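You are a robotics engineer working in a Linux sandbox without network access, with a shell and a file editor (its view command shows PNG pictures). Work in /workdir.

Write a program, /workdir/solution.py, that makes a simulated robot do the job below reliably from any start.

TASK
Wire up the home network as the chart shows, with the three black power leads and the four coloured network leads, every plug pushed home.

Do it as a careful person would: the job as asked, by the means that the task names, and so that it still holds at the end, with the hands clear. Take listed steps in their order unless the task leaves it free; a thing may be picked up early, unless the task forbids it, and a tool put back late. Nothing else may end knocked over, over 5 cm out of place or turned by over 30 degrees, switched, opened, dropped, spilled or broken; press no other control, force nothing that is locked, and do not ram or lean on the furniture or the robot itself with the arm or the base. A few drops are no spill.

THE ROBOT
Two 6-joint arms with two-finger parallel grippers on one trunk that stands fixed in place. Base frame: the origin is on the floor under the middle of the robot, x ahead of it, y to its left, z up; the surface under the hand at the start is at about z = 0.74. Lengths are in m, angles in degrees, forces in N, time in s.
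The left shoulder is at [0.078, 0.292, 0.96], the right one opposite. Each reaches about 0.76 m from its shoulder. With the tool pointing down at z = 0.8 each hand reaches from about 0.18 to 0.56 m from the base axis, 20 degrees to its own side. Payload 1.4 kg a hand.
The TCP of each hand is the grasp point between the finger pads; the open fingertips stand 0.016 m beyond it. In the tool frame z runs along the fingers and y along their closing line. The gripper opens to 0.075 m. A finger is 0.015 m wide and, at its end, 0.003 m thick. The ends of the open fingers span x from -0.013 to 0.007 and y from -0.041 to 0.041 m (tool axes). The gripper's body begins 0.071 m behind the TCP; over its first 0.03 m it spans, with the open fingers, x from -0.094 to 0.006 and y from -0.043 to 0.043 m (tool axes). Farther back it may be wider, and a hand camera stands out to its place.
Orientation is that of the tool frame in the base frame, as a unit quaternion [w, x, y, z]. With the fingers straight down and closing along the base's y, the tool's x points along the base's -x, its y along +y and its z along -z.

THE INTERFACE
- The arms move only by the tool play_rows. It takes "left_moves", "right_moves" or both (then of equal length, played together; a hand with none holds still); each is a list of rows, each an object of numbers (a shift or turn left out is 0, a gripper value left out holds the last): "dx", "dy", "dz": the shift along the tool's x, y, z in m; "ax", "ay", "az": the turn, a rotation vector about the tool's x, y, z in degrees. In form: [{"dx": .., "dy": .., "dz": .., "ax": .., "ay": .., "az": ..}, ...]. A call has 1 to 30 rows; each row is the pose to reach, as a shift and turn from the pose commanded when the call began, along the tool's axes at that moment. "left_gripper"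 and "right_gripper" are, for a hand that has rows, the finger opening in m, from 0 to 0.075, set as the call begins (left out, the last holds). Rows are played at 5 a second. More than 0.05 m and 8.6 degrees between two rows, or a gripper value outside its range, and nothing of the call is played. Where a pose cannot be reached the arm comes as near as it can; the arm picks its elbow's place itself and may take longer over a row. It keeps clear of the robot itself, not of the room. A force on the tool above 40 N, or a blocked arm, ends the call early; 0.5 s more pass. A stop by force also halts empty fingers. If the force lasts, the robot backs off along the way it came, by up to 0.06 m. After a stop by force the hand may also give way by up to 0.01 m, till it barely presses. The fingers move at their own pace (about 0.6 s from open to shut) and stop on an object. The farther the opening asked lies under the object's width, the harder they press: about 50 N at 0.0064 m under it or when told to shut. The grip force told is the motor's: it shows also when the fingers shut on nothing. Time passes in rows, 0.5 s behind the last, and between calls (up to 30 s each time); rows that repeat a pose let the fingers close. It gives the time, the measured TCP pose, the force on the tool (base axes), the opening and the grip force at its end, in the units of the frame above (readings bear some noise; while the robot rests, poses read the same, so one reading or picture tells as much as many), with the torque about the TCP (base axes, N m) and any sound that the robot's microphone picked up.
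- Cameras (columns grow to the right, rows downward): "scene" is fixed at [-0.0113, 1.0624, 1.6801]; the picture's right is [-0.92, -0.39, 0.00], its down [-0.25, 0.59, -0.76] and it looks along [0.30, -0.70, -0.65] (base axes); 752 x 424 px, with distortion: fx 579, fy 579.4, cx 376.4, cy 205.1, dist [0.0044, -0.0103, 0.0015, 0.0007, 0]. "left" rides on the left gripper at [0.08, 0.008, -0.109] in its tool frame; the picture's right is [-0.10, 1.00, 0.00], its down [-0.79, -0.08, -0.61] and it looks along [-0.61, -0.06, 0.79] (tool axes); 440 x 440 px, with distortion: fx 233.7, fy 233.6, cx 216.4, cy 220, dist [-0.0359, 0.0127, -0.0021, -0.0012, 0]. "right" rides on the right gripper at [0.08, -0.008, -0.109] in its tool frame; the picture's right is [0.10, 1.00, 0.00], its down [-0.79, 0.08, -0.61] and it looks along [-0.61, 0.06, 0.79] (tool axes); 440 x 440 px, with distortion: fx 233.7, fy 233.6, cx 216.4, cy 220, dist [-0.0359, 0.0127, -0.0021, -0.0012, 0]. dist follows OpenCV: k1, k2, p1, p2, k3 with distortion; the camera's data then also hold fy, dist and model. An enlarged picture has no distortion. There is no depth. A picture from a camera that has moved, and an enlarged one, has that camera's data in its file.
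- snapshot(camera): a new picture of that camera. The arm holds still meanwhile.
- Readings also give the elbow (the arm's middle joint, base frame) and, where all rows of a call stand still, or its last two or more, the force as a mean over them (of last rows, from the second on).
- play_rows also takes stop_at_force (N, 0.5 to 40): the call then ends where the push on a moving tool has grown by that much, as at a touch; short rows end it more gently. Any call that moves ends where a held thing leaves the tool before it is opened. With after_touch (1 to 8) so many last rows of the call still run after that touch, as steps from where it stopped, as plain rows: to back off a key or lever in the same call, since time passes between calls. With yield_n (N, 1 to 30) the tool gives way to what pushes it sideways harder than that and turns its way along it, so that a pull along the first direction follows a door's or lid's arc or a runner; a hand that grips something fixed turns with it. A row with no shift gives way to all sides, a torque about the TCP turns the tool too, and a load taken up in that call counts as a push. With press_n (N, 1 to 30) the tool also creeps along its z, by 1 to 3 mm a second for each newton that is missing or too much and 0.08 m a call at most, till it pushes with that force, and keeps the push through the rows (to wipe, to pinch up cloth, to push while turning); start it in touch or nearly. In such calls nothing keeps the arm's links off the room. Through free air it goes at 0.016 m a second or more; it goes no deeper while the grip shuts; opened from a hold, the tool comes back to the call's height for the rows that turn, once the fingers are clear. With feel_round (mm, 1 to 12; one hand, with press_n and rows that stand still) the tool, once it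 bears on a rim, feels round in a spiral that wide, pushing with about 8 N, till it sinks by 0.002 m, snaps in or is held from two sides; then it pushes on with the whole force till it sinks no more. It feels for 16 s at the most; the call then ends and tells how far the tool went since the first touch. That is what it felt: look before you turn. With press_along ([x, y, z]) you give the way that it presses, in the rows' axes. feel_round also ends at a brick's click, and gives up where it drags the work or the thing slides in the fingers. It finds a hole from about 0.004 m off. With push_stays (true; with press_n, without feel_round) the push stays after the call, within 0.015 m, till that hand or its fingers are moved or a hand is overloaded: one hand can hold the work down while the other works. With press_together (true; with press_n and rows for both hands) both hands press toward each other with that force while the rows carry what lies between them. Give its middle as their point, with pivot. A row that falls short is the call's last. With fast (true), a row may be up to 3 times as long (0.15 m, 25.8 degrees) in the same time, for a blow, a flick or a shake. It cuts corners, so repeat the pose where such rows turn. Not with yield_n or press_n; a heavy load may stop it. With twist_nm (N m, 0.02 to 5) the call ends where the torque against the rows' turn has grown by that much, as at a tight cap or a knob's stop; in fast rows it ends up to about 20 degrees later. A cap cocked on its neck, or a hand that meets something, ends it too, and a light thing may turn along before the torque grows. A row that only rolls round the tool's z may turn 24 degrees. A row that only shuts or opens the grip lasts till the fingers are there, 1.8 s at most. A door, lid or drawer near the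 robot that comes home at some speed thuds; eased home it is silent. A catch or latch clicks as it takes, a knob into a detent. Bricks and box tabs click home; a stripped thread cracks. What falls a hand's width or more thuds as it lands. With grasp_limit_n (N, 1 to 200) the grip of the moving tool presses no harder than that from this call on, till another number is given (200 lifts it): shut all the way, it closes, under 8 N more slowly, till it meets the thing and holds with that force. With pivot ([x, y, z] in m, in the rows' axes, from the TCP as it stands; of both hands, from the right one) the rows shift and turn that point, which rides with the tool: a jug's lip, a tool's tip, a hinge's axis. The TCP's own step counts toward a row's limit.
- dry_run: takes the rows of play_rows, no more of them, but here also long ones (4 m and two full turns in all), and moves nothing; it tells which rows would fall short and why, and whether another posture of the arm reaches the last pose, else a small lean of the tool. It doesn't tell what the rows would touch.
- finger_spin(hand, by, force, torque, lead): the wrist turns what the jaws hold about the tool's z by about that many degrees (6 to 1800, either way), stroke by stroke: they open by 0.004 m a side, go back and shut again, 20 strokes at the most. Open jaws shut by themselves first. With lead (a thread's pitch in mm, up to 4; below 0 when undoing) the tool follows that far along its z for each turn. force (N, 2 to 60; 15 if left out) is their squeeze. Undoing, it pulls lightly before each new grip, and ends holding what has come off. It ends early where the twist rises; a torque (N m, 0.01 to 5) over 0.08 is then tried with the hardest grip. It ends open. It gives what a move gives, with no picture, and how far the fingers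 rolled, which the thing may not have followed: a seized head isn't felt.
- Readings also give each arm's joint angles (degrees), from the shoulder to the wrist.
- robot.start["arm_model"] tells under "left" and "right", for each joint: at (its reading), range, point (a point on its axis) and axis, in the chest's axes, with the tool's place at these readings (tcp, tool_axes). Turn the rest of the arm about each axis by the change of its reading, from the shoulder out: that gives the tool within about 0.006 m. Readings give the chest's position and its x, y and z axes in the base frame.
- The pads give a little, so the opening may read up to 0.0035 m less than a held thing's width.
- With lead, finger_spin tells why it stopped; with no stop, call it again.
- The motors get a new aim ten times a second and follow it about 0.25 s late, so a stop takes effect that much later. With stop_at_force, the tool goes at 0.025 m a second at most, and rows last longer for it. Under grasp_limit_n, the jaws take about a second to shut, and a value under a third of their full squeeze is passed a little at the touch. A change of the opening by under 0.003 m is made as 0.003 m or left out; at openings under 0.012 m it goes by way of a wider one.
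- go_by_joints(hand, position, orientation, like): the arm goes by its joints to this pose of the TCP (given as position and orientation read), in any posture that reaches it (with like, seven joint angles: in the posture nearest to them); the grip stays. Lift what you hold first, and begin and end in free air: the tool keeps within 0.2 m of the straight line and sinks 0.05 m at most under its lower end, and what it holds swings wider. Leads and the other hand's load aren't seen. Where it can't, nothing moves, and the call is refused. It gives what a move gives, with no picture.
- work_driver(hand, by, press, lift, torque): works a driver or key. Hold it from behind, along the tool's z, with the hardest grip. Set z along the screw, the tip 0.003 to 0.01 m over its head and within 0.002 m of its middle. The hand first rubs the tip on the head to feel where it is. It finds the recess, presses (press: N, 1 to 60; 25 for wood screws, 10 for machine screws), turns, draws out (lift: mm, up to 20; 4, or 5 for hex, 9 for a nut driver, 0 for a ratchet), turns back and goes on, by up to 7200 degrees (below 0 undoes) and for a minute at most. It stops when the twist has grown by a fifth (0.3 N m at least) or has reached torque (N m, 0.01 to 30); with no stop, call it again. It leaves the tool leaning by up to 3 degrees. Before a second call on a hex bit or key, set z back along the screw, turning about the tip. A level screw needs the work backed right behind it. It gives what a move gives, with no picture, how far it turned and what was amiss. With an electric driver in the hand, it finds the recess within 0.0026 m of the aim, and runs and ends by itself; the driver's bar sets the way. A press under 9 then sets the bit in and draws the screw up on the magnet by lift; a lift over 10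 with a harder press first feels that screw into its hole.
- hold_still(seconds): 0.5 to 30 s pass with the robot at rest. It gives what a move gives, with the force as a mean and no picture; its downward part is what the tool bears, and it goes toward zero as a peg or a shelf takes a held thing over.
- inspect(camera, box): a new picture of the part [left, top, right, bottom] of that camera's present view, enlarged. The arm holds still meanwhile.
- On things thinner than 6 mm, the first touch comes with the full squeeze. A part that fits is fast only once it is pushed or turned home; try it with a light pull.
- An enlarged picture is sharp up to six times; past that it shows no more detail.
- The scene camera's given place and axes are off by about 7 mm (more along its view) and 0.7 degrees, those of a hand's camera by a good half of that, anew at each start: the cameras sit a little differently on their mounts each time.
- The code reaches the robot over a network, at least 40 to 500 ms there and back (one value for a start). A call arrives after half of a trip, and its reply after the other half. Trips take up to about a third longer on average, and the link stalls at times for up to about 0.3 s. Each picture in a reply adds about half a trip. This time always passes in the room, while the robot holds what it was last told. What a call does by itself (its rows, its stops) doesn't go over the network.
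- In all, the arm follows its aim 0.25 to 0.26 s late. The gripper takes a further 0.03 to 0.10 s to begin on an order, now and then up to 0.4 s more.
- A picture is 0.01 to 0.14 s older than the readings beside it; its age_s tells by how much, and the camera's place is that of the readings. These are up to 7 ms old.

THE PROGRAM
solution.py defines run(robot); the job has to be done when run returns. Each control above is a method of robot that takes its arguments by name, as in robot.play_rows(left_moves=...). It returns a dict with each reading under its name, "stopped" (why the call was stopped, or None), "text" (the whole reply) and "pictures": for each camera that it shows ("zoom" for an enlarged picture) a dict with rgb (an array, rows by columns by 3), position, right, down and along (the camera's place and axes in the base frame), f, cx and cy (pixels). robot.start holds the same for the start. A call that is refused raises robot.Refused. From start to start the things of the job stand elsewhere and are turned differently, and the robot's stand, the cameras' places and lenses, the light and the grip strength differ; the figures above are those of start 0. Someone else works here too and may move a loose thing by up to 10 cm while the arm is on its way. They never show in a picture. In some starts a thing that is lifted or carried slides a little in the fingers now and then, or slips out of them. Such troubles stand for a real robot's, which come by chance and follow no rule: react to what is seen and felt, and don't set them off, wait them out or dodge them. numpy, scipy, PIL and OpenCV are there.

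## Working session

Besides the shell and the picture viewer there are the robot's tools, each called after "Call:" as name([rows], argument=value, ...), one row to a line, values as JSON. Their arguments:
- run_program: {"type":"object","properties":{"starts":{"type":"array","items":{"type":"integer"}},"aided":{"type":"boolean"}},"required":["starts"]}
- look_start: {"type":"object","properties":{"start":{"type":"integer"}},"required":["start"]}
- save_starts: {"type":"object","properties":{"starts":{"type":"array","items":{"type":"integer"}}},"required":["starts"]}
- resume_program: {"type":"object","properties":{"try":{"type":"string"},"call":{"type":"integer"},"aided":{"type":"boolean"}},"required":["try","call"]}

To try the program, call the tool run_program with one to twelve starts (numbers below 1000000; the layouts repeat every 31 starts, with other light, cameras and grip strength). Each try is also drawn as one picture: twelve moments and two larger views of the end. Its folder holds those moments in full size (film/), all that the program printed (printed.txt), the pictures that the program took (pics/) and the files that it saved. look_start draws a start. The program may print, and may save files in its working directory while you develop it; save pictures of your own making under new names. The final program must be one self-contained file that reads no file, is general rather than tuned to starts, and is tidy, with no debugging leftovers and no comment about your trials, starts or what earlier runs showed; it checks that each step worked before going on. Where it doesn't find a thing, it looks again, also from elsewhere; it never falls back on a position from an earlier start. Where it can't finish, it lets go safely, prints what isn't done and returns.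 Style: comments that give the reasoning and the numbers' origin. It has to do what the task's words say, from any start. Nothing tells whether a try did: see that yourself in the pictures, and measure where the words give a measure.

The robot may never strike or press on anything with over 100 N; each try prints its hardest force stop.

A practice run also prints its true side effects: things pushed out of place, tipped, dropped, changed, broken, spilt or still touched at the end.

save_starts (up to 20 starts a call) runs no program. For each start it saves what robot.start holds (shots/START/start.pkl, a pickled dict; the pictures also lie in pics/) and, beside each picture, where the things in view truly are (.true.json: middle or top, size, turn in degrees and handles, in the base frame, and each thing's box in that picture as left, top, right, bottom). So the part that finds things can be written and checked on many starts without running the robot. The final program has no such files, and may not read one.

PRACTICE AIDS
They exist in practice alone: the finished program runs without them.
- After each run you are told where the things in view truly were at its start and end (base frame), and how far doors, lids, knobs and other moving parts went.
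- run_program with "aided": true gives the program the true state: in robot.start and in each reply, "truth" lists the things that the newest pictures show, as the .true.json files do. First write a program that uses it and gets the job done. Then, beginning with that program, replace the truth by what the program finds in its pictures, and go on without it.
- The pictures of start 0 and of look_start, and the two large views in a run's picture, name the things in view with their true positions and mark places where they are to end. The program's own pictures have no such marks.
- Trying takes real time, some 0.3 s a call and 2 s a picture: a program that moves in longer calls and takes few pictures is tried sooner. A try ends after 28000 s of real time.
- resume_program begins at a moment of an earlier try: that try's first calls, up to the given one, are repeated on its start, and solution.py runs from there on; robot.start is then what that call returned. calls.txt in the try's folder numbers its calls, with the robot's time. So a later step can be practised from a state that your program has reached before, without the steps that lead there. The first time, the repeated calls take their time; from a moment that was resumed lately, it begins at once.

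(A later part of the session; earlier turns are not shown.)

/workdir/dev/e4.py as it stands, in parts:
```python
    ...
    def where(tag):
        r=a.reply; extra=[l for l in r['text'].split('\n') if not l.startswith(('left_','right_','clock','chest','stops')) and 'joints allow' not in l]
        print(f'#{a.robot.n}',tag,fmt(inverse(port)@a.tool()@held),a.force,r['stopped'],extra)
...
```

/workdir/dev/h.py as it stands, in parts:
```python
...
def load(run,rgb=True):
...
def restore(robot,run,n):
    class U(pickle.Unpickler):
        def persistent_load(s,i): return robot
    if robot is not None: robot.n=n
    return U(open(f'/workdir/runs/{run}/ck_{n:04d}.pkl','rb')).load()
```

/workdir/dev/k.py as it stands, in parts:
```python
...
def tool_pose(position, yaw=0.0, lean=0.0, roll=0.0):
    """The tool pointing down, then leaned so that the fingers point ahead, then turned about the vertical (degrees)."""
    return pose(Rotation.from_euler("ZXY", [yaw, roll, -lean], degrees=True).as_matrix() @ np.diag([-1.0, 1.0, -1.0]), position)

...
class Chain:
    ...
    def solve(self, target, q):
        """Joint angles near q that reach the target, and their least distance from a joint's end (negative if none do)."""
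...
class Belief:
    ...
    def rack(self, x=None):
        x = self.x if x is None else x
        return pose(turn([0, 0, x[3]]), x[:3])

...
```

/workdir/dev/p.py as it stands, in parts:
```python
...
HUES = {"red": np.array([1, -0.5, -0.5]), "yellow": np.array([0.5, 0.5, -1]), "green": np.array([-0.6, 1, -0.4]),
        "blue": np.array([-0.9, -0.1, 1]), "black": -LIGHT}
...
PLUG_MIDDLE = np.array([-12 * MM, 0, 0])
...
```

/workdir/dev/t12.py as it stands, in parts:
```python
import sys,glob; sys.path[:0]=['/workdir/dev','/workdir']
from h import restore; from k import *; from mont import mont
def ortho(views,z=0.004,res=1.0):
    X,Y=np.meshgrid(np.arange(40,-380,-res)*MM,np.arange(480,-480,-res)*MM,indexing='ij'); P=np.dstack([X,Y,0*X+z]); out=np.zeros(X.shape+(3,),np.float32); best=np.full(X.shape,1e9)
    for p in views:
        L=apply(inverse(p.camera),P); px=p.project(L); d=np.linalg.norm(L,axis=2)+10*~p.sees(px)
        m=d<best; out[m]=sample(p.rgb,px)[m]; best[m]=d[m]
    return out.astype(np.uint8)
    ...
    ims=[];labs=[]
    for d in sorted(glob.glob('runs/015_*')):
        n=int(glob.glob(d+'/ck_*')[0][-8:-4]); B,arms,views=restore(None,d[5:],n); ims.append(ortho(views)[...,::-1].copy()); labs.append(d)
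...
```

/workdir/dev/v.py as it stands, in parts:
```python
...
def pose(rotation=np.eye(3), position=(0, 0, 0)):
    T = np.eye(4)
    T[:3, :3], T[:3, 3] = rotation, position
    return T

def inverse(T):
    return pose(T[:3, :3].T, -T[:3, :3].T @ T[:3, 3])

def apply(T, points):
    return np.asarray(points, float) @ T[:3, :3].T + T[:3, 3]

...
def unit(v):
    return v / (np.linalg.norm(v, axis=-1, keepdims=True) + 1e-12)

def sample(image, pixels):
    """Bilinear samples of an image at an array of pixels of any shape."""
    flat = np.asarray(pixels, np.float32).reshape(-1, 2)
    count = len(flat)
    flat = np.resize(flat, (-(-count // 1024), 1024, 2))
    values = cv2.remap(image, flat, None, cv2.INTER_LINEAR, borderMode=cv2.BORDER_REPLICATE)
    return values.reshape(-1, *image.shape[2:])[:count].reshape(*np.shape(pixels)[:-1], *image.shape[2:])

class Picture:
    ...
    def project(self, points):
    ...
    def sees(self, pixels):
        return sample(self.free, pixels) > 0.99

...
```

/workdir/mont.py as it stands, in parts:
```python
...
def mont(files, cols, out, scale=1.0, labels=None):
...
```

View /workdir/start0/pics/000_scene.png

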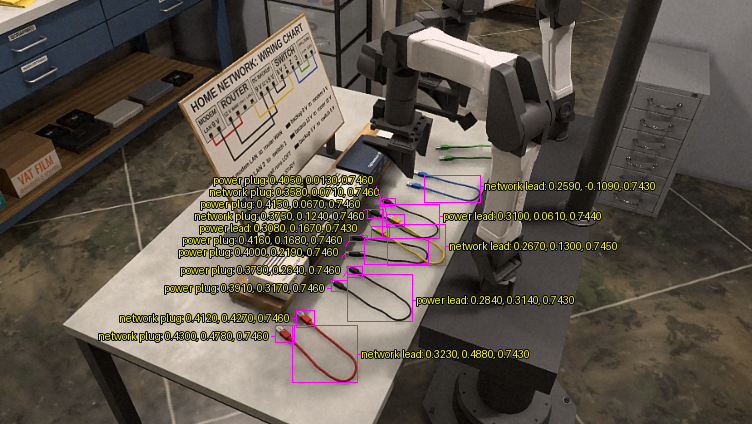

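View /workdir/tmp/a.png

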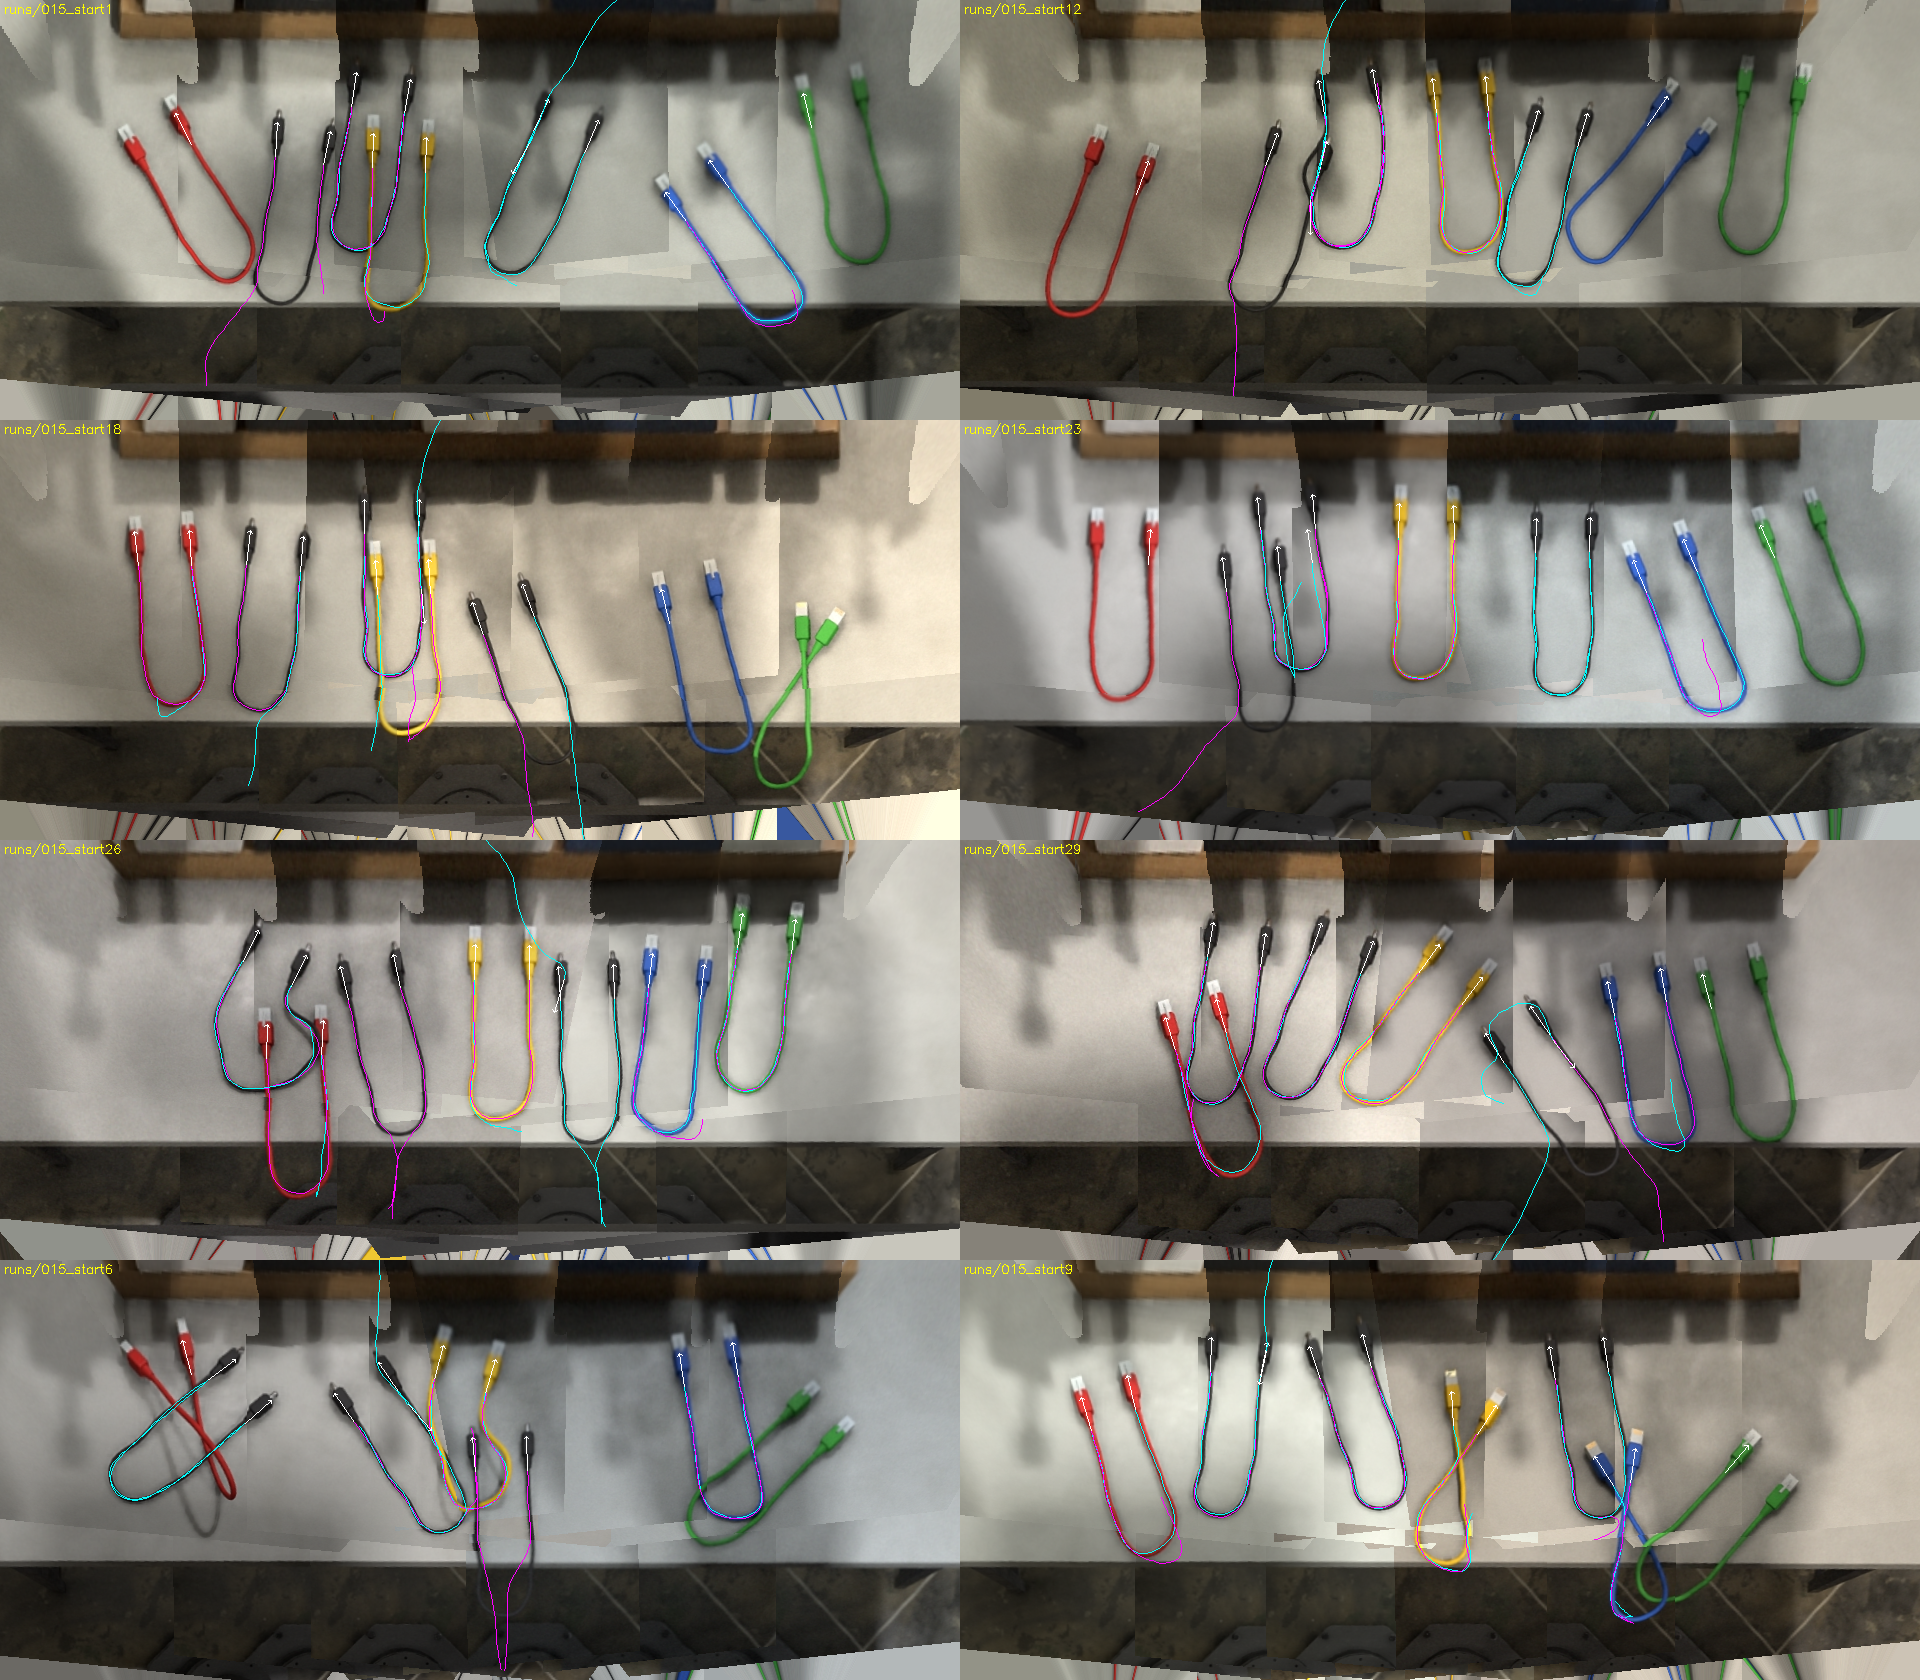

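```bash
cd /workdir; cat > dev/s.py <<'EOF'
from k import *
from itertools import combinations

TABLE_EDGE = -0.262
COLOURS = ("red", "yellow", "green", "blue", "black")
CABLE_LENGTH, CABLE_STEP = 0.312, 0.006
BOOT_END = np.array([-35.2 * MM, 0, 0])

def ramp(value, low, high):
    return np.clip((value - low) / (high - low), 0, 1)

def norm(v):
    return np.linalg.norm(v, axis=-1)

def box_corners(x0, x1, y0, y1, z0, z1):
    return np.array([(x, y, z) for x in (x0, x1) for y in (y0, y1) for z in (z0, z1)], float)

class View:
    """A picture with its camera's place in the rack's frame, sorted into the leads' colours."""

    def __init__(self, picture):
        self.picture, self.camera = picture, picture.camera
        camera = self.camera
        height, width = picture.free.shape
        K = np.array([[picture.focal[0], 0, picture.centre[0]], [0, picture.focal[1], picture.centre[1]], [0, 0, 1]])
        self.matrix = (K @ inverse(camera)[:3]).astype(np.float32)
        grid = np.dstack([*np.meshgrid(np.arange(width), np.arange(height)), np.ones((height, width))]) @ np.linalg.inv(K).T
        source = picture.project(grid)
        log, free = sample(picture.log, source), picture.sees(source)
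        free[[0, -1]] = free[:, [0, -1]] = False
        rays = grid @ camera[:3, :3].T
        ground = camera[:3, 3] - rays * (camera[2, 3] / np.minimum(rays[..., 2:], -0.05))
        def covered(corners):
            mask = np.zeros((height, width), np.uint8)
            cv2.fillConvexPoly(mask, cv2.convexHull(np.clip(self.pixels(corners), -5000, 5000).round().astype(np.int32)), 1)
            return mask > 0
        board = covered(box_corners(BOARD_X - MM, 0.1, -BOARD_Y, BOARD_Y, -MM, BOARD_Z + MM))
        dark = {name: covered(box_corners(-MM, 0.1, (DEVICES[name][1] - 11) * MM, (DEVICES[name][0] + 11) * MM, BOARD_Z - MM, TOP_Z + MM))
                for name in ("router", "switch")}
        table = free & (ground[..., 0] > TABLE_EDGE) & (ground[..., 0] < 0) & (np.abs(ground[..., 1]) < 0.45)
        light = log.mean(2)
        chroma = log - light[..., None]
        chroma = chroma - (np.median(chroma[table], 0) if table.any() else 0)
        strength = norm(chroma)
        shares = {}
        for colour in COLOURS[:4]:
            along = chroma @ unit(HUES[colour] - HUES[colour].mean())
            behind = 0.42 * (board if colour == "yellow" else dark["switch"] if colour == "blue" else 0)
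            shares[colour] = ramp(along - behind, 0.12, 0.42) * ramp(along / (strength + 1e-6), 0.8, 0.92)
        coloured = np.max(list(shares.values()), 0)
        size = 2 * int(0.012 * picture.focal[0] / max(camera[2, 3], 0.15)) + 1
        ambient = cv2.morphologyEx(light, cv2.MORPH_CLOSE, cv2.getStructuringElement(cv2.MORPH_ELLIPSE, (size, size)))
        shares["black"] = ramp(ambient - light, 0.15, 0.5) * ramp(strength, 0.3, 0.15)
        trust = free * ramp(np.abs(ground[..., 1] - camera[1, 3]), 0.3, 0.15)
        self.maps = {}
        for colour, share in shares.items():
            hidden = np.clip(np.maximum(coloured, shares["black"] * 0.7) - share, 0, 1)
            weight = trust * (1 - 0.85 * hidden)
            if colour == "black":
                weight = weight * (ground[..., 0] > TABLE_EDGE + 3 * MM) * ~(dark["router"] | dark["switch"] | board)
            self.maps[colour] = np.dstack([(2 * share - 1) * weight, weight]).astype(np.float32)

    def __getstate__(self): return (self.picture,)  #DEV
    def __setstate__(self, state): self.__init__(*state)  #DEV

    def pixels(self, points):
        seen = np.asarray(points, np.float32) @ self.matrix[:, :3].T + self.matrix[:, 3]
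        return seen[..., :2] / np.maximum(seen[..., 2:], 0.01)

def evidence(views, colour, points):
    """From -1 (bare in the views that see the point) to 1 (of that colour in all of them)."""
    total = sum(sample(view.maps[colour], view.pixels(points)) for view in views)
    return total[..., 0] / (total[..., 1] + 0.5)

def nearest_views(views, point, count):
    return sorted(views, key=lambda view: abs(view.camera[1, 3] - point[1]))[:count]

def heading(yaw, pitch):
    return np.stack([np.cos(yaw) * np.cos(pitch), np.sin(yaw) * np.cos(pitch), np.sin(pitch)], -1)

def plug_pose(middle, yaw, pitch=0.0, roll=0.0):
    rotation = Rotation.from_euler("ZYX", [yaw, -pitch, roll]).as_matrix()
    return pose(rotation, middle - rotation @ PLUG_MIDDLE)

def plug_angles(plug):
    yaw, pitch, roll = Rotation.from_matrix(plug[:3, :3]).as_euler("ZYX")
    return yaw, -pitch, roll

# Spots along and across a plug's outline, from the body's middle, and whether they are of its colour.
TEMPLATE = np.array([(x, y, 1) for x in (8.5, 4, 0, -4, -8.5) for y in (-4.2, 0, 4.2)] + [(x, 0, 1) for x in (-14, -18, -22, -26, -30)]
                    + [(x, y, -1) for x in (8, 0, -8) for y in (-10.5, 10.5)] + [(x, y, -1) for x in (-21, -28) for y in (-6.5, 6.5)]
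                    + [(x, y, -1) for x in (19, 23) for y in (-5.5, 5.5)] + [(28, 0, -1), (32, 0, -1)])

def plug_likeness(views, colour, states):
    """States hold the body's middle, yaw and pitch."""
    axis = heading(states[:, 3], states[:, 4])
    total = 0
    for view in views:
        across = unit(np.cross(axis, states[:, :3] - view.camera[:3, 3]))
        points = states[:, None, :3] + MM * (TEMPLATE[:, :1] * axis[:, None] + TEMPLATE[:, 1:2] * across[:, None])
        total = total + sample(view.maps[colour], view.pixels(points))
    value = total[..., 0] / (total[..., 1] + 0.5)
    return np.where(TEMPLATE[:, 2] > 0, value, -0.7 * value).mean(1)

def find_plugs(views, colour, count, y_range=(-0.55, 0.55)):
    """Likely loose plugs of that colour, the best first, as (likeness, pose)."""
    x, y, z = np.arange(-0.3, 0.0, 0.003), np.arange(*y_range, 0.003), MM * np.array([6, 11, 17, 24, 32, 41, 51])
    grid = np.stack(np.meshgrid(x, y, z, indexing="ij"), -1).astype(np.float32)
    volume = cv2.GaussianBlur(evidence(views, colour, grid), (0, 0), 1.1) - 2 * z.astype(np.float32)
    top, level = volume.max(2), volume.argmax(2)
    peaks = np.argwhere((top == cv2.dilate(top, np.ones((5, 5)))) & (top > 0))
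    rng, found = np.random.default_rng(0), []
    for i, j in sorted(peaks, key=lambda at: -top[tuple(at)])[:3 * count]:
        middle = grid[i, j, level[i, j]].astype(float)
        near = nearest_views(views, middle, 5)
        states = np.c_[np.tile(middle, (720, 1)), np.linspace(-np.pi, np.pi, 720), np.zeros(720)]
        for spread in (1, 0.7, 0.5, 0.3, 0.15):
            states += spread * rng.normal(size=states.shape) * [3 * MM, 3 * MM, 3 * MM, 0.12, 0.15] * (np.arange(len(states)) % 10 > 0)[:, None]
            states[:, 2] = np.maximum(states[:, 2], 6 * MM + 12 * MM * np.abs(states[:, 4]))
            score = plug_likeness(near, colour, states) - 2 * (states[:, 2] - 6 * MM) - 0.05 * np.abs(states[:, 4])
            # Both ways round are kept: the cable decides later which end is the nose.
            order = np.argsort(-score)
            same = np.cos(states[order, 3] - states[order[0], 3]) > 0
            best = [order[same][:10], order[~same][:10]]
            leaders = [(score[side[0]], states[side[0]]) for side in best if len(side)]
            states = np.repeat(states[np.concatenate(best)], 20, 0)
        found += leaders
    plugs = []
    for score, state in sorted(found, key=lambda f: -f[0]):
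        plug = plug_pose(state[:3], state[3], state[4])
        if score > 0.25 and not any(same_body(plug, other) and plug[:3, 0] @ other[:3, 0] > 0 for _, other in plugs):
            plugs.append((score, plug))
    return plugs[:count]

def same_body(a, b):
    spine = np.outer([-24, -18, -12, -6, 0], [MM, 0, 0])
    return norm(apply(a, spine)[:, None] - apply(b, spine)).min() < 6.5 * MM

def rest_cost(points):
    """A cable likes to lie on the table, and can't be inside the rack."""
    return 3 * np.abs(points[..., 2] - 2 * MM) + 2 * ((points[..., 0] > 0.004) & (points[..., 2] < TOP_Z) & (np.abs(points[..., 1]) < BOARD_Y))

STRAIN = 2.0

def follow(views, colour, plug):
    """Beam search along the cable from a plug: the best few courses of each length, as (score, points)."""
    width = 200
    yaw, pitch, _ = plug_angles(plug)
    bends = np.radians([(a, b) for a in (0, -4, 4, -9, 9, -16, 16, -26, 26) for b in (0, -7, 7, -16, 16)])
    strain = (bends ** 2).sum(1) * STRAIN
    courses, angles, score = apply(plug, BOOT_END + [[CABLE_STEP, 0, 0], [0, 0, 0]])[None], np.array([[yaw + np.pi, -pitch]]), np.zeros(1)
    found = [(0.0, courses[0])]
    for count in range(1, 37):
        parent = np.repeat(np.arange(len(courses)), len(bends))
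        angles = (angles[:, None] + bends).reshape(-1, 2)
        at = courses[parent, -1] + CABLE_STEP * heading(*angles.T)
        grounded = (at[:, 2] < 2 * MM) & (at[:, 0] > TABLE_EDGE)
        at[grounded, 2], angles[grounded, 1] = 2 * MM, 0
        score = score[parent] + evidence(nearest_views(views, at[0], 6), colour, at) - np.tile(strain, len(score)) - rest_cost(at)
        order = np.argsort(-score)[:10 * width]
        def distinct(size, count):
            cells = np.round(np.c_[at[order] / size, angles[order] / size * 0.015]).astype(int) @ 409 ** np.arange(5)
            return order[np.sort(np.unique(cells, return_index=True)[1])[:count]]
        if count % 2 == 0:
            found += [(score[i], np.vstack([courses[parent[i]], at[i]])) for i in distinct(0.012, 4)]
        keep = distinct(0.004, width)
        courses, angles, score = np.concatenate([courses[parent[keep]], at[keep, None]], 1), angles[keep], score[keep]
    return found

def join(views, colour, first, second):
    """The best whole cable from the courses that leave two plugs, with a smooth bridge of the length that is left between them."""
    def ends(found):
        return (np.array([s for s, _ in found]), np.array([c[-1] for _, c in found]), unit(np.array([c[-1] - c[-2] for _, c in found])),
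                np.array([len(c) - 2 for _, c in found]) * CABLE_STEP)
    (s0, p0, d0, l0), (s1, p1, d1, l1) = ends(first), ends(second)
    left = CABLE_LENGTH - l0[:, None] - l1
    i, j = np.nonzero((left > 0.02) & (norm(p0[:, None] - p1) < left + 0.012))
    if not len(i):
        return -1.0, None
    best = np.argsort(-(s0[i] + s1[j] + 0.4 * left[i, j] / CABLE_STEP))[:1500]
    i, j = i[best], j[best]
    left, t = left[i, j], np.linspace(0, 1, 17)[:, None]
    chord = p0[i, None] + (3 * t ** 2 - 2 * t ** 3) * (p1[j] - p0[i])[:, None]
    bulge = t * (1 - t) ** 2 * d0[i, None] + t ** 2 * (1 - t) * d1[j, None]
    size = left.copy()
    for _ in range(5):
        bridge = chord + size[:, None, None] * bulge
        size = np.clip(size + 1.5 * (left - norm(np.diff(bridge, axis=1)).sum(1)), 0.9 * left, 2.2 * left)
    bridge[..., 2] = np.where(bridge[..., 0] > TABLE_EDGE, np.maximum(bridge[..., 2], 2 * MM), bridge[..., 2])
    links = np.diff(bridge, axis=1)
    steps = norm(links) / CABLE_STEP
    bends = norm(np.diff(np.concatenate([d0[i, None], unit(links), -d1[j, None]], 1), axis=1))
    middles = bridge[:, 1:] - links / 2
    score = (s0[i] + s1[j] + ((evidence(views, colour, middles) - rest_cost(middles)) * steps).sum(1)
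             - STRAIN * (bends ** 2).sum(1) / steps.mean(1) - ((steps.sum(1) * CABLE_STEP - left) / 0.008) ** 2)
    k = score.argmax()
    course = np.vstack([first[i[k]][1][1:-1], bridge[k], second[j[k]][1][-2:0:-1]])
    run = np.r_[0, np.cumsum(norm(np.diff(course, axis=0)))]
    return score[k] * CABLE_STEP / CABLE_LENGTH, np.column_stack([np.interp(np.linspace(0, run[-1], 105), run, axis) for axis in course.T])

def find_leads(views, colour, count, plugs):
    """The likeliest count leads between the plugs (likeness, pose), as (score, index, index, course), and their lead over the next best choice."""
    courses = [follow(views, colour, plug) for _, plug in plugs]
    leads = []
    for a, b in combinations(range(len(plugs)), 2):
        if not same_body(plugs[a][1], plugs[b][1]):
            score, course = join(nearest_views(views, (plugs[a][1][:3, 3] + plugs[b][1][:3, 3]) / 2, 7), colour, courses[a], courses[b])
            if course is not None:
                leads.append((score + (plugs[a][0] + plugs[b][0]) / 2, a, b, course))
    choices = []
    for choice in combinations(sorted(leads, key=lambda lead: -lead[0])[:25], count):
        ends = [end for lead in choice for end in lead[1:3]]
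        if len(set(ends)) == len(ends) and not any(same_body(plugs[a][1], plugs[b][1]) for a, b in combinations(ends, 2)):
            choices.append((sum(lead[0] for lead in choice), choice))
    choices.sort(key=lambda choice: -choice[0])
    return (choices[0][1], choices[0][0] - (choices[1][0] if len(choices) > 1 else 0)) if choices else ([], 0)
EOF
cat > dev/t13.py <<'EOF'
import sys,glob,time; sys.path[:0]=['/workdir/dev','/workdir']
from h import restore; from s import *; from mont import mont; from t12 import ortho
np.set_printoptions(suppress=True,linewidth=170,precision=2)
def px(P): return np.c_[480-np.atleast_2d(P)[:,1]*1e3,40-np.atleast_2d(P)[:,0]*1e3].round().astype(np.int32)
ims=[];labs=[]
for d in sorted(glob.glob('runs/015_*')):
    n=int(glob.glob(d+'/ck_*')[0][-8:-4]); B,arms,pics=restore(None,d[5:],n); im=ortho(pics)[...,::-1].copy()
    t=time.time(); views=[View(p) for p in pics]; out=[]; tt=[time.time()-t,0,0]
    for c in COLOURS:
        n=3 if c=='black' else 1
        t=time.time(); P=find_plugs(views,c,2*n+(6 if n>1 else 3)); tt[1]+=time.time()-t; t=time.time()
        L,margin=find_leads(views,c,n,P); tt[2]+=time.time()-t
        out.append(f"{c} {' '.join(f'{s:.2f}' for s,_ in P)} {[(round(l[0],2),l[1],l[2],int(1e3*norm(np.diff(l[3],axis=0)).sum())) for l in L]} m{margin:.2f}".replace('np.float64',''))
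        for i,(s,a,b,course) in enumerate(L):
            for e in (a,b):
                u,v=px(apply(P[e][1],[[0,0,0],[-0.035,0,0]])); cv2.arrowedLine(im,tuple(v),tuple(u),(255,255,255),1)
            cv2.polylines(im,[px(course)],False,[(255,0,255),(255,255,0),(0,255,255)][i],1)
    print(d,np.round(tt,1),'\n  '+'\n  '.join(out)); ims.append(im); labs.append(d)
mont(ims,2,'tmp/a.png',1,labs)
EOF
python dev/t13.py; python - <<'EOF'
import pickle
s=pickle.load(open('/workdir/shots/5/start.pkl','rb')); print(s['arm_model']['left']['range'])
EOF
```

```text
runs/015_start1 [0.4 1.8 2.2] 
  red 0.77 0.76 0.58 0.58 0.41 [((1.61), 0, 1, 311)] m0.30
  yellow 0.78 0.77 0.56 0.56 0.50 [((1.62), 0, 1, 316)] m0.33
  green 0.72 0.68 0.54 0.51 [((1.21), 0, 1, 313)] m0.68
  blue 0.77 0.76 0.56 0.55 0.49 [((1.58), 0, 1, 315)] m0.32
  black 0.78 0.77 0.76 0.75 0.74 0.61 0.61 0.61 0.60 0.59 0.58 0.51 [((1.61), 2, 3, 318), ((1.57), 0, 1, 316), ((1.51), 4, 6, 311)] m0.61
runs/015_start12 [0.4 1.8 2.2] 
  red 0.78 0.76 0.57 0.56 0.53 [((1.58), 0, 1, 311)] m0.25
  yellow 0.78 0.76 0.57 0.57 0.46 [((1.65), 0, 1, 314)] m0.30
  green 0.74 0.71 0.54 0.54 [((1.43), 0, 1, 314)] m0.81
  blue 0.76 0.74 0.57 0.55 0.40 [((1.61), 0, 1, 311)] m0.31
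  black 0.78 0.78 0.76 0.72 0.70 0.68 0.64 0.64 0.60 0.60 0.59 0.58 [((1.63), 1, 2, 314), ((1.58), 3, 4, 311), ((1.46), 0, 5, 318)] m0.09
runs/015_start18 [0.4 1.9 2.4] 
  red 0.77 0.76 0.57 0.55 0.39 [((1.6), 0, 1, 311)] m0.31
  yellow 0.76 0.76 0.57 0.55 0.53 [((1.6), 0, 1, 311)] m0.32
  green 0.73 0.73 0.54 0.52 0.50 [((1.49), 0, 1, 317)] m0.32
  blue 0.77 0.77 0.56 0.55 0.43 [((1.6), 0, 1, 311)] m0.31
  black 0.78 0.77 0.76 0.76 0.72 0.72 0.62 0.62 0.61 0.60 0.56 0.53 [((1.62), 1, 2, 314), ((1.54), 4, 5, 312), ((1.33), 0, 3, 311)] m0.77
runs/015_start23 [0.4 1.9 2.3] 
  red 0.76 0.76 0.56 0.56 0.39 [((1.58), 0, 1, 310)] m0.29
  yellow 0.78 0.76 0.57 0.56 0.45 [((1.65), 0, 1, 314)] m0.31
  green 0.74 0.72 0.54 0.54 [((1.44), 0, 1, 311)] m0.85
  blue 0.77 0.77 0.57 0.57 0.37 [((1.62), 0, 1, 314)] m0.33
  black 0.79 0.77 0.75 0.72 0.71 0.62 0.62 0.60 0.57 0.55 0.55 0.45 [((1.65), 0, 2, 314), ((1.5), 4, 8, 313), ((1.46), 1, 3, 311)] m0.30
runs/015_start26 [0.4 1.8 2.3] 
  red 0.78 0.73 0.56 0.55 0.51 [((1.57), 0, 1, 311)] m0.24
  yellow 0.78 0.78 0.58 0.56 0.40 [((1.65), 0, 1, 313)] m0.38
  green 0.75 0.74 0.58 0.55 [((1.5), 0, 1, 314)] m0.93
  blue 0.78 0.75 0.58 0.57 0.35 [((1.63), 0, 1, 314)] m0.37
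  black 0.78 0.77 0.76 0.76 0.75 0.73 0.63 0.62 0.61 0.61 0.58 0.58 [((1.6), 3, 5, 313), ((1.57), 0, 1, 316), ((1.53), 2, 4, 315)] m0.67
runs/015_start29 [0.4 2.  2.3] 
  red 0.78 0.77 0.57 0.56 0.52 [((1.61), 0, 1, 311)] m0.27
  yellow 0.78 0.77 0.57 0.57 0.42 [((1.66), 0, 1, 315)] m0.37
  green 0.76 0.74 0.55 0.53 [((1.49), 0, 1, 313)] m0.72
  blue 0.78 0.77 0.56 0.56 0.40 [((1.61), 0, 1, 313)] m0.38
  black 0.78 0.77 0.76 0.74 0.72 0.69 0.63 0.59 0.59 0.58 0.57 0.55 [((1.61), 1, 5, 318), ((1.53), 3, 4, 319), ((1.37), 0, 2, 310)] m0.47
runs/015_start6 [0.4 1.8 2.5] 
  red 0.77 0.72 0.59 0.58 0.38 [((1.53), 0, 1, 311)] m0.34
  yellow 0.78 0.77 0.58 0.57 0.47 [((1.58), 0, 1, 313)] m0.41
  green 0.74 0.71 0.55 0.53 0.29 [((1.34), 0, 1, 313)] m0.38
  blue 0.76 0.73 0.56 0.55 0.35 [((1.48), 0, 1, 316)] m0.36
  black 0.78 0.77 0.76 0.76 0.75 0.73 0.64 0.62 0.61 0.61 0.57 0.55 [((1.54), 1, 5, 315), ((1.54), 2, 3, 314), ((1.24), 0, 4, 311)] m0.28
runs/015_start9 [0.4 2.1 2.4] 
  red 0.77 0.76 0.55 0.55 0.36 [((1.61), 0, 1, 311)] m0.35
  yellow 0.77 0.77 0.58 0.58 0.56 [((1.63), 0, 1, 319)] m0.26
  green 0.77 0.76 0.55 0.54 0.44 [((1.56), 0, 1, 317)] m0.30
  blue 0.78 0.77 0.57 0.56 0.53 [((1.58), 0, 1, 313)] m0.26
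  black 0.76 0.75 0.73 0.69 0.65 0.62 0.60 0.57 0.57 0.55 0.52 0.51 [((1.59), 2, 3, 315), ((1.55), 1, 5, 311), ((1.45), 0, 4, 312)] m0.42
[[-148.0, 173.0], [-88.0, 118.0], [0.0, 0.0], [2.0, 175.0], [-88.0, 88.0], [2.0, 178.0], [-118.0, 118.0]]
```

View /workdir/tmp/a.png

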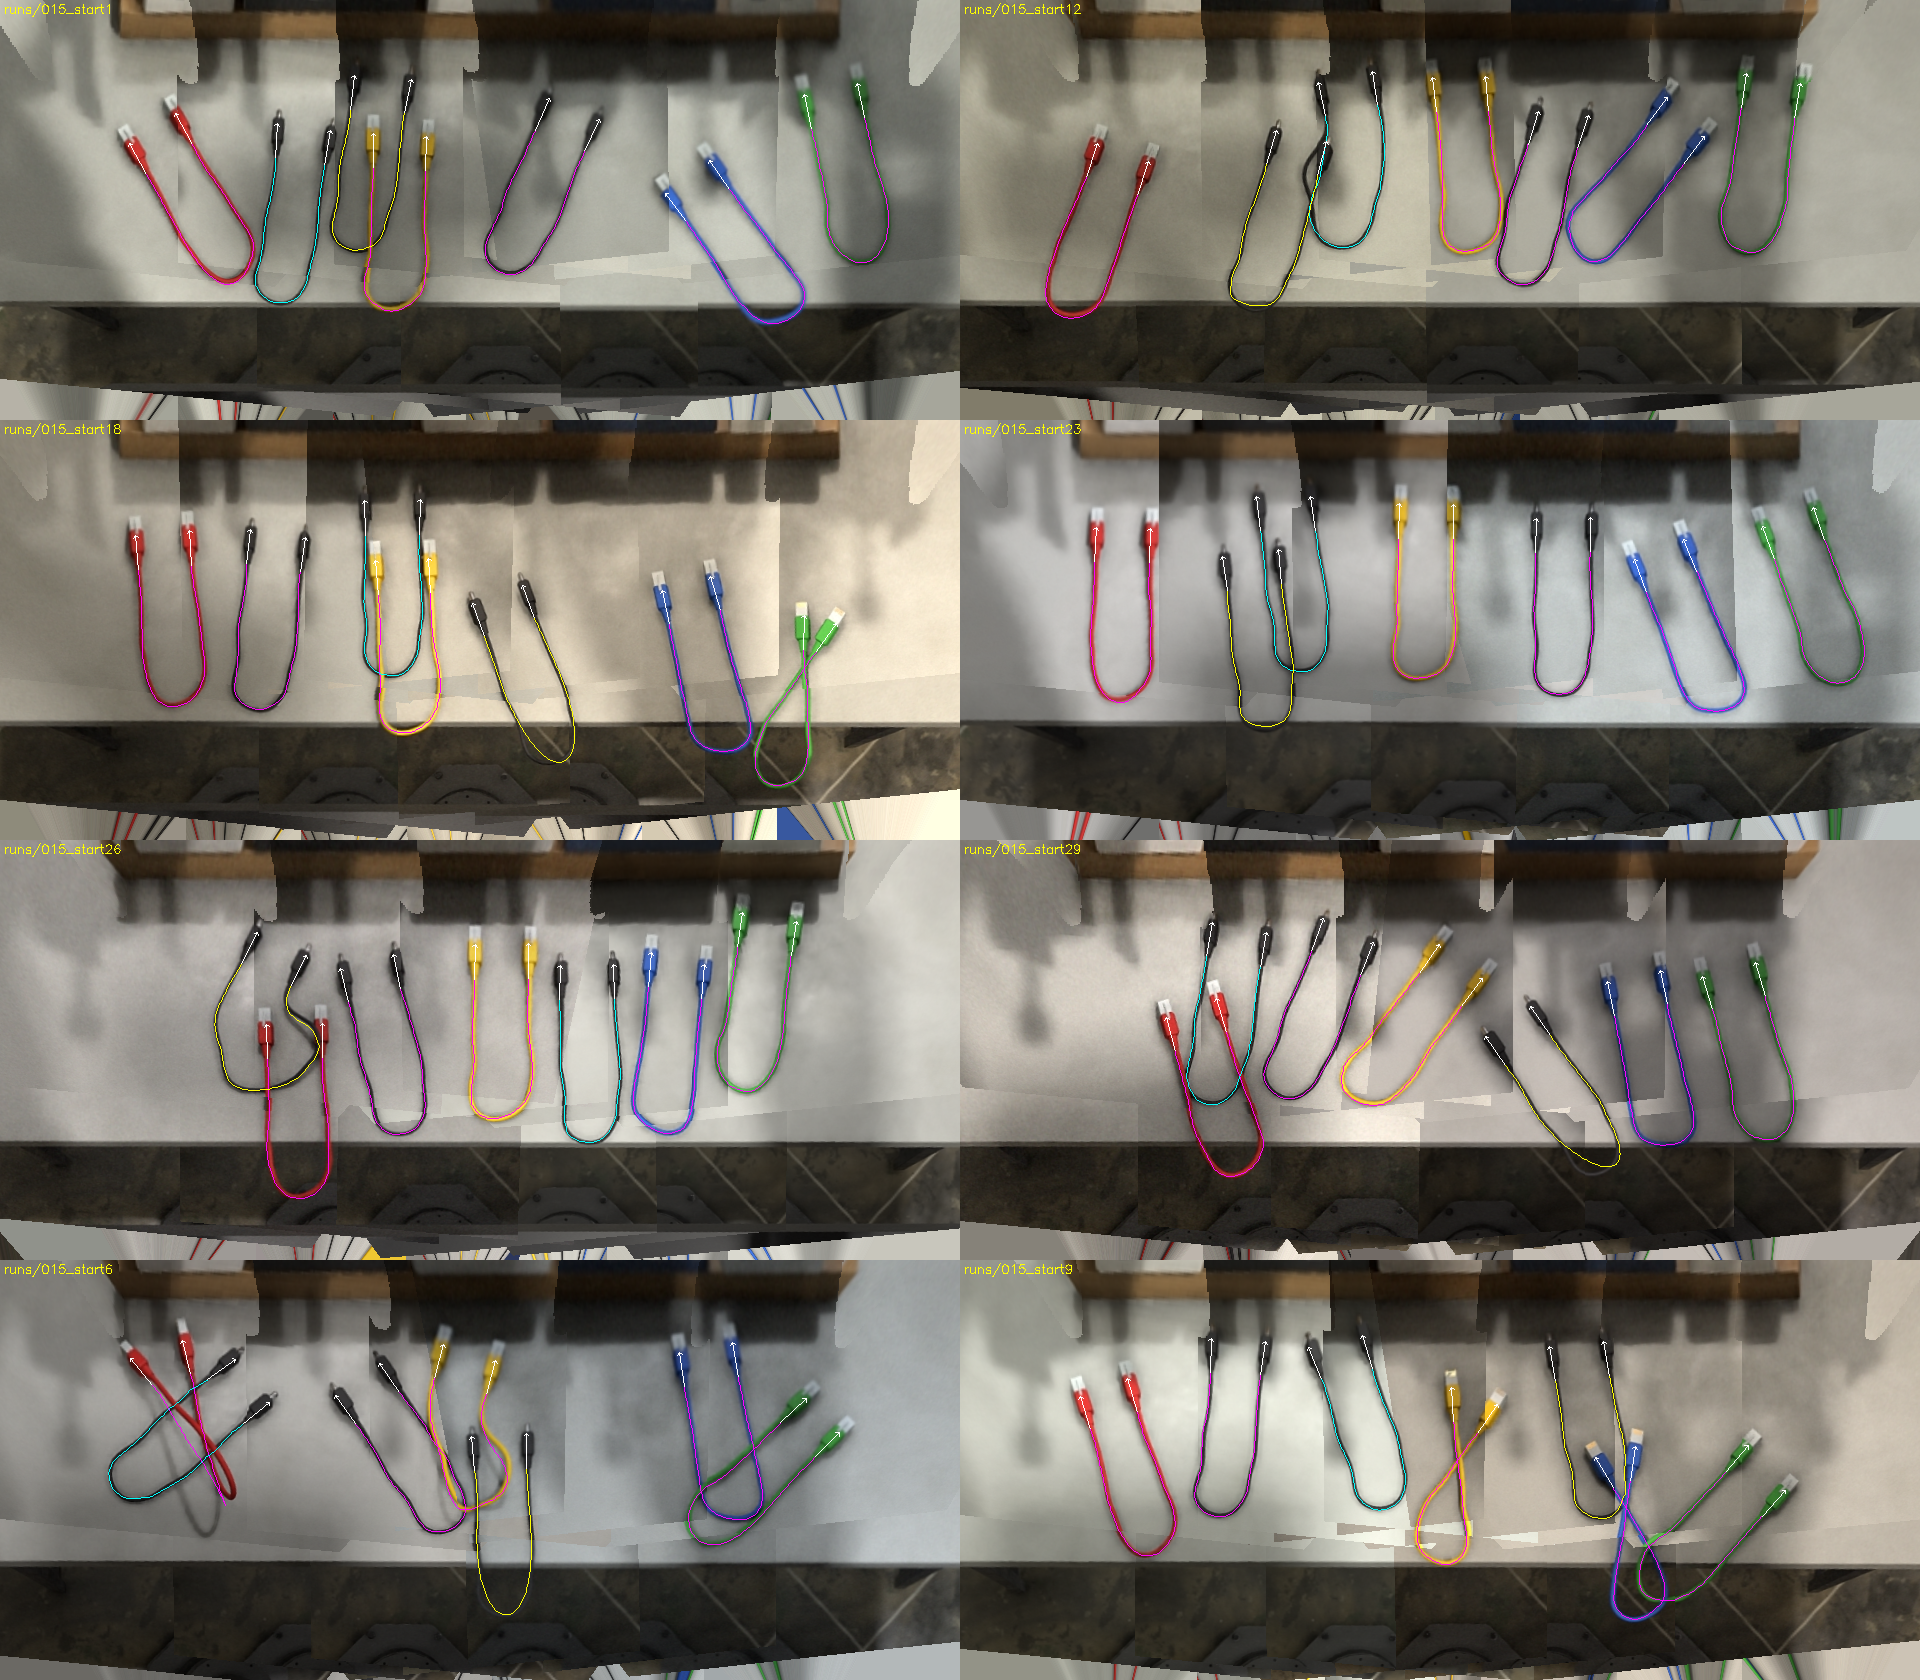

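```bash
cd /workdir; cat > dev/t14.py <<'EOF'
import sys,glob,time; sys.path[:0]=['/workdir/dev','/workdir']
from h import restore; from s import *
B,arms,pics=restore(None,'015_start1',int(glob.glob('runs/015_start1/ck_*')[0][-8:-4])); a=arms[0]
def row(x,z,yaw,lean):
    s=''
    for y in np.arange(-0.24,0.62,0.02):
        q,room=a.chain.solve(tool_pose([x,y,z],yaw,lean),a.q)
        s+='#' if room>0.05 else ('x' if room==-1 else str(np.argmin(np.minimum(q-a.chain.range[:,0],a.chain.range[:,1]-q))))
    return s
print(' '*22+''.join('|' if abs(y*10-round(y*10))<.01 else ' ' for y in np.arange(-0.24,0.62,0.02)),'from -0.2')
for x in (0.435,0.495,0.555): print(f'insert x{x}'.ljust(22)+row(x,0.795,0,35))
for lean in (35,15,0,-25):
  for yaw in (-120,-90,-60,-30,0,30,60,90,120):
    print(f'lean {lean} yaw {yaw}'.ljust(22)+'  '.join(row(x,0.755,yaw,lean) for x in (0.32,0.42,0.52)))
t=time.time(); a.chain.solve(tool_pose([0.4,0.1,0.76],0,35),a.q); print(time.time()-t)
EOF
python dev/t14.py
```

```text
                        |    |    |    |    |    |    |    |    | from -0.2
insert x0.435         xxxx#######################################
insert x0.495         xxxxxx#####################################
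insert x0.555         xxxxxxxxx##################################
lean 35 yaw -120      x######################55555555555555555555  xxxxxx################555555555555555555xxx  xxxxxxxxxxxxxxx######5555555555xxxxxxxxxxxx
lean 35 yaw -90       ##############################5555555555555  xx#############################55555555555x  xxxxxxxx#########################555xxxxxxx
lean 35 yaw -60       #######################################5555  x##########################################  xxxxxx##################################xxx
lean 35 yaw -30       ###########################################  xx#########################################  xxxxxx#####################################
lean 35 yaw 0         xx#########################################  xxxx#######################################  xxxxxxx####################################
lean 35 yaw 30        xxxxx######################################  xxxxxxx####################################  xxxxxxxxxxx################################
lean 35 yaw 60        xxxxxxx555555555###########################  xxxxxxxxxx#################################  xxxxxxxxxxxxxxx############################
lean 35 yaw 90        xxxxxxxxx5555555555555555##################  xxxxxxxxxxxxx55555555555###################  xxxxxxxxxxxxxxxxxxx555#####################
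lean 35 yaw 120       xxxxxxxxxx5555555555555555555555###########  xxxxxxxxxxxxxxx555555555555555555##########  xxxxxxxxxxxxxxxxxxxxxxxx5555555555######xxx
lean 15 yaw -120      xxxx######################55555555555555555  xxxxxxx###################55555555555555555  xxxxxxxxxxxxxx###########55555555555555xxxx
lean 15 yaw -90       xxx##############################5555555555  xxxxxxx#############################5555555  xxxxxxxxxxxxx#########################55xxx
lean 15 yaw -60       xxx########################################  xxxxxx#####################################  xxxxxxxxxxxx#############################xx
lean 15 yaw -30       xxx########################################  xxxxxx#####################################  xxxxxxxxxxxx##############################x
lean 15 yaw 0         xxxx#######################################  xxxxxxx####################################  xxxxxxxxxxxx###############################
lean 15 yaw 30        xxxx#######################################  xxxxxxx####################################  xxxxxxxxxxxxx##############################
lean 15 yaw 60        xxxxx5555##################################  xxxxxxxx###################################  xxxxxxxxxxxxxx#############################
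lean 15 yaw 90        xxxxx55555555555555555#####################  xxxxxxxxx5555555555########################  xxxxxxxxxxxxxxx55#########################x
lean 15 yaw 120       xxxxx555555555555555555555555##############  xxxxxxxxx55555555555555555555##############  xxxxxxxxxxxxxxxx55555555555555###########xx
lean 0 yaw -120       xxxxx#######################555555555555555  xxxxxxxxx###################555555555555555  xxxxxxxxxxxxxx##############555555555555555
lean 0 yaw -90        xxxxxx##############################5555555  xxxxxxxxxx############################55555  xxxxxxxxxxxxxxxx########################555
lean 0 yaw -60        xxxxxxx####################################  xxxxxxxxxxx################################  xxxxxxxxxxxxxxxxxx#######################xx
lean 0 yaw -30        xxxxxx#####################################  xxxxxxxxxxx################################  xxxxxxxxxxxxxxxxxxx###################xxxxx
lean 0 yaw 0          xxxxx######################################  xxxxxxxxxx#################################  xxxxxxxxxxxxxxxxxxx#################xxxxxxx
lean 0 yaw 30         xxxx#######################################  xxxxxxxxx##################################  xxxxxxxxxxxxxxxxx###################xxxxxxx
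lean 0 yaw 60         xxx55######################################  xxxxxxx####################################  xxxxxxxxxxxxxx#######################xxxxxx
lean 0 yaw 90         xx55555555555555555########################  xxxxxx55555555555##########################  xxxxxxxxxxxx555########################xxxx
lean 0 yaw 120        xx5555555555555555555555555################  xxxxx5555555555555555555555################  xxxxxxxxxx55555555555555555##############xx
lean -25 yaw -120     xxxxxxxxx######################555555555555  xxxxxxxxxxx###################5555555555555  xxxxxxxxxxxxxxx###############5555555555555
lean -25 yaw -90      xxxxxxxxxxx3###########################5555  xxxxxxxxxxxxxxx##########################55  xxxxxxxxxxxxxxxxxxxxx######################
lean -25 yaw -60      xxxxxxxxxxxxx3#############################  xxxxxxxxxxxxxxxxxx3########################  xxxxxxxxxxxxxxxxxxxxxxxxxxxxxx3######xxxxxx
lean -25 yaw -30      xxxxxxxxxxxx3##############################  xxxxxxxxxxxxxxxxxxx33#####################3  xxxxxxxxxxxxxxxxxxxxxxxxxxxxxxxxxxxxxxxxxxx
lean -25 yaw 0        xxxxxxxxxx#################################  xxxxxxxxxxxxxxxxxx333#############333xxxxxx  xxxxxxxxxxxxxxxxxxxxxxxxxxxxxxxxxxxxxxxxxxx
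lean -25 yaw 30       xxxxx#####################################3  xxxxxxxxxxxx3#####################33xxxxxxx  xxxxxxxxxxxxxxxxxxxxxxxxxxxxxxxxxxxxxxxxxxx
lean -25 yaw 60       55#######################################3x  xxxxx###############################3xxxxxx  xxxxxxxxxxxxxxxxxx######3xxxxxxxxxxxxxxxxxx
lean -25 yaw 90       5555555555555555###########################  55555555555555##########################xxx  xxxxxx555555######################xxxxxxxxx
lean -25 yaw 120      555555555555555555555555###################  5555555555555555555555555##################  xxx5555555555555555555555###############xxx
0.001079559326171875
```

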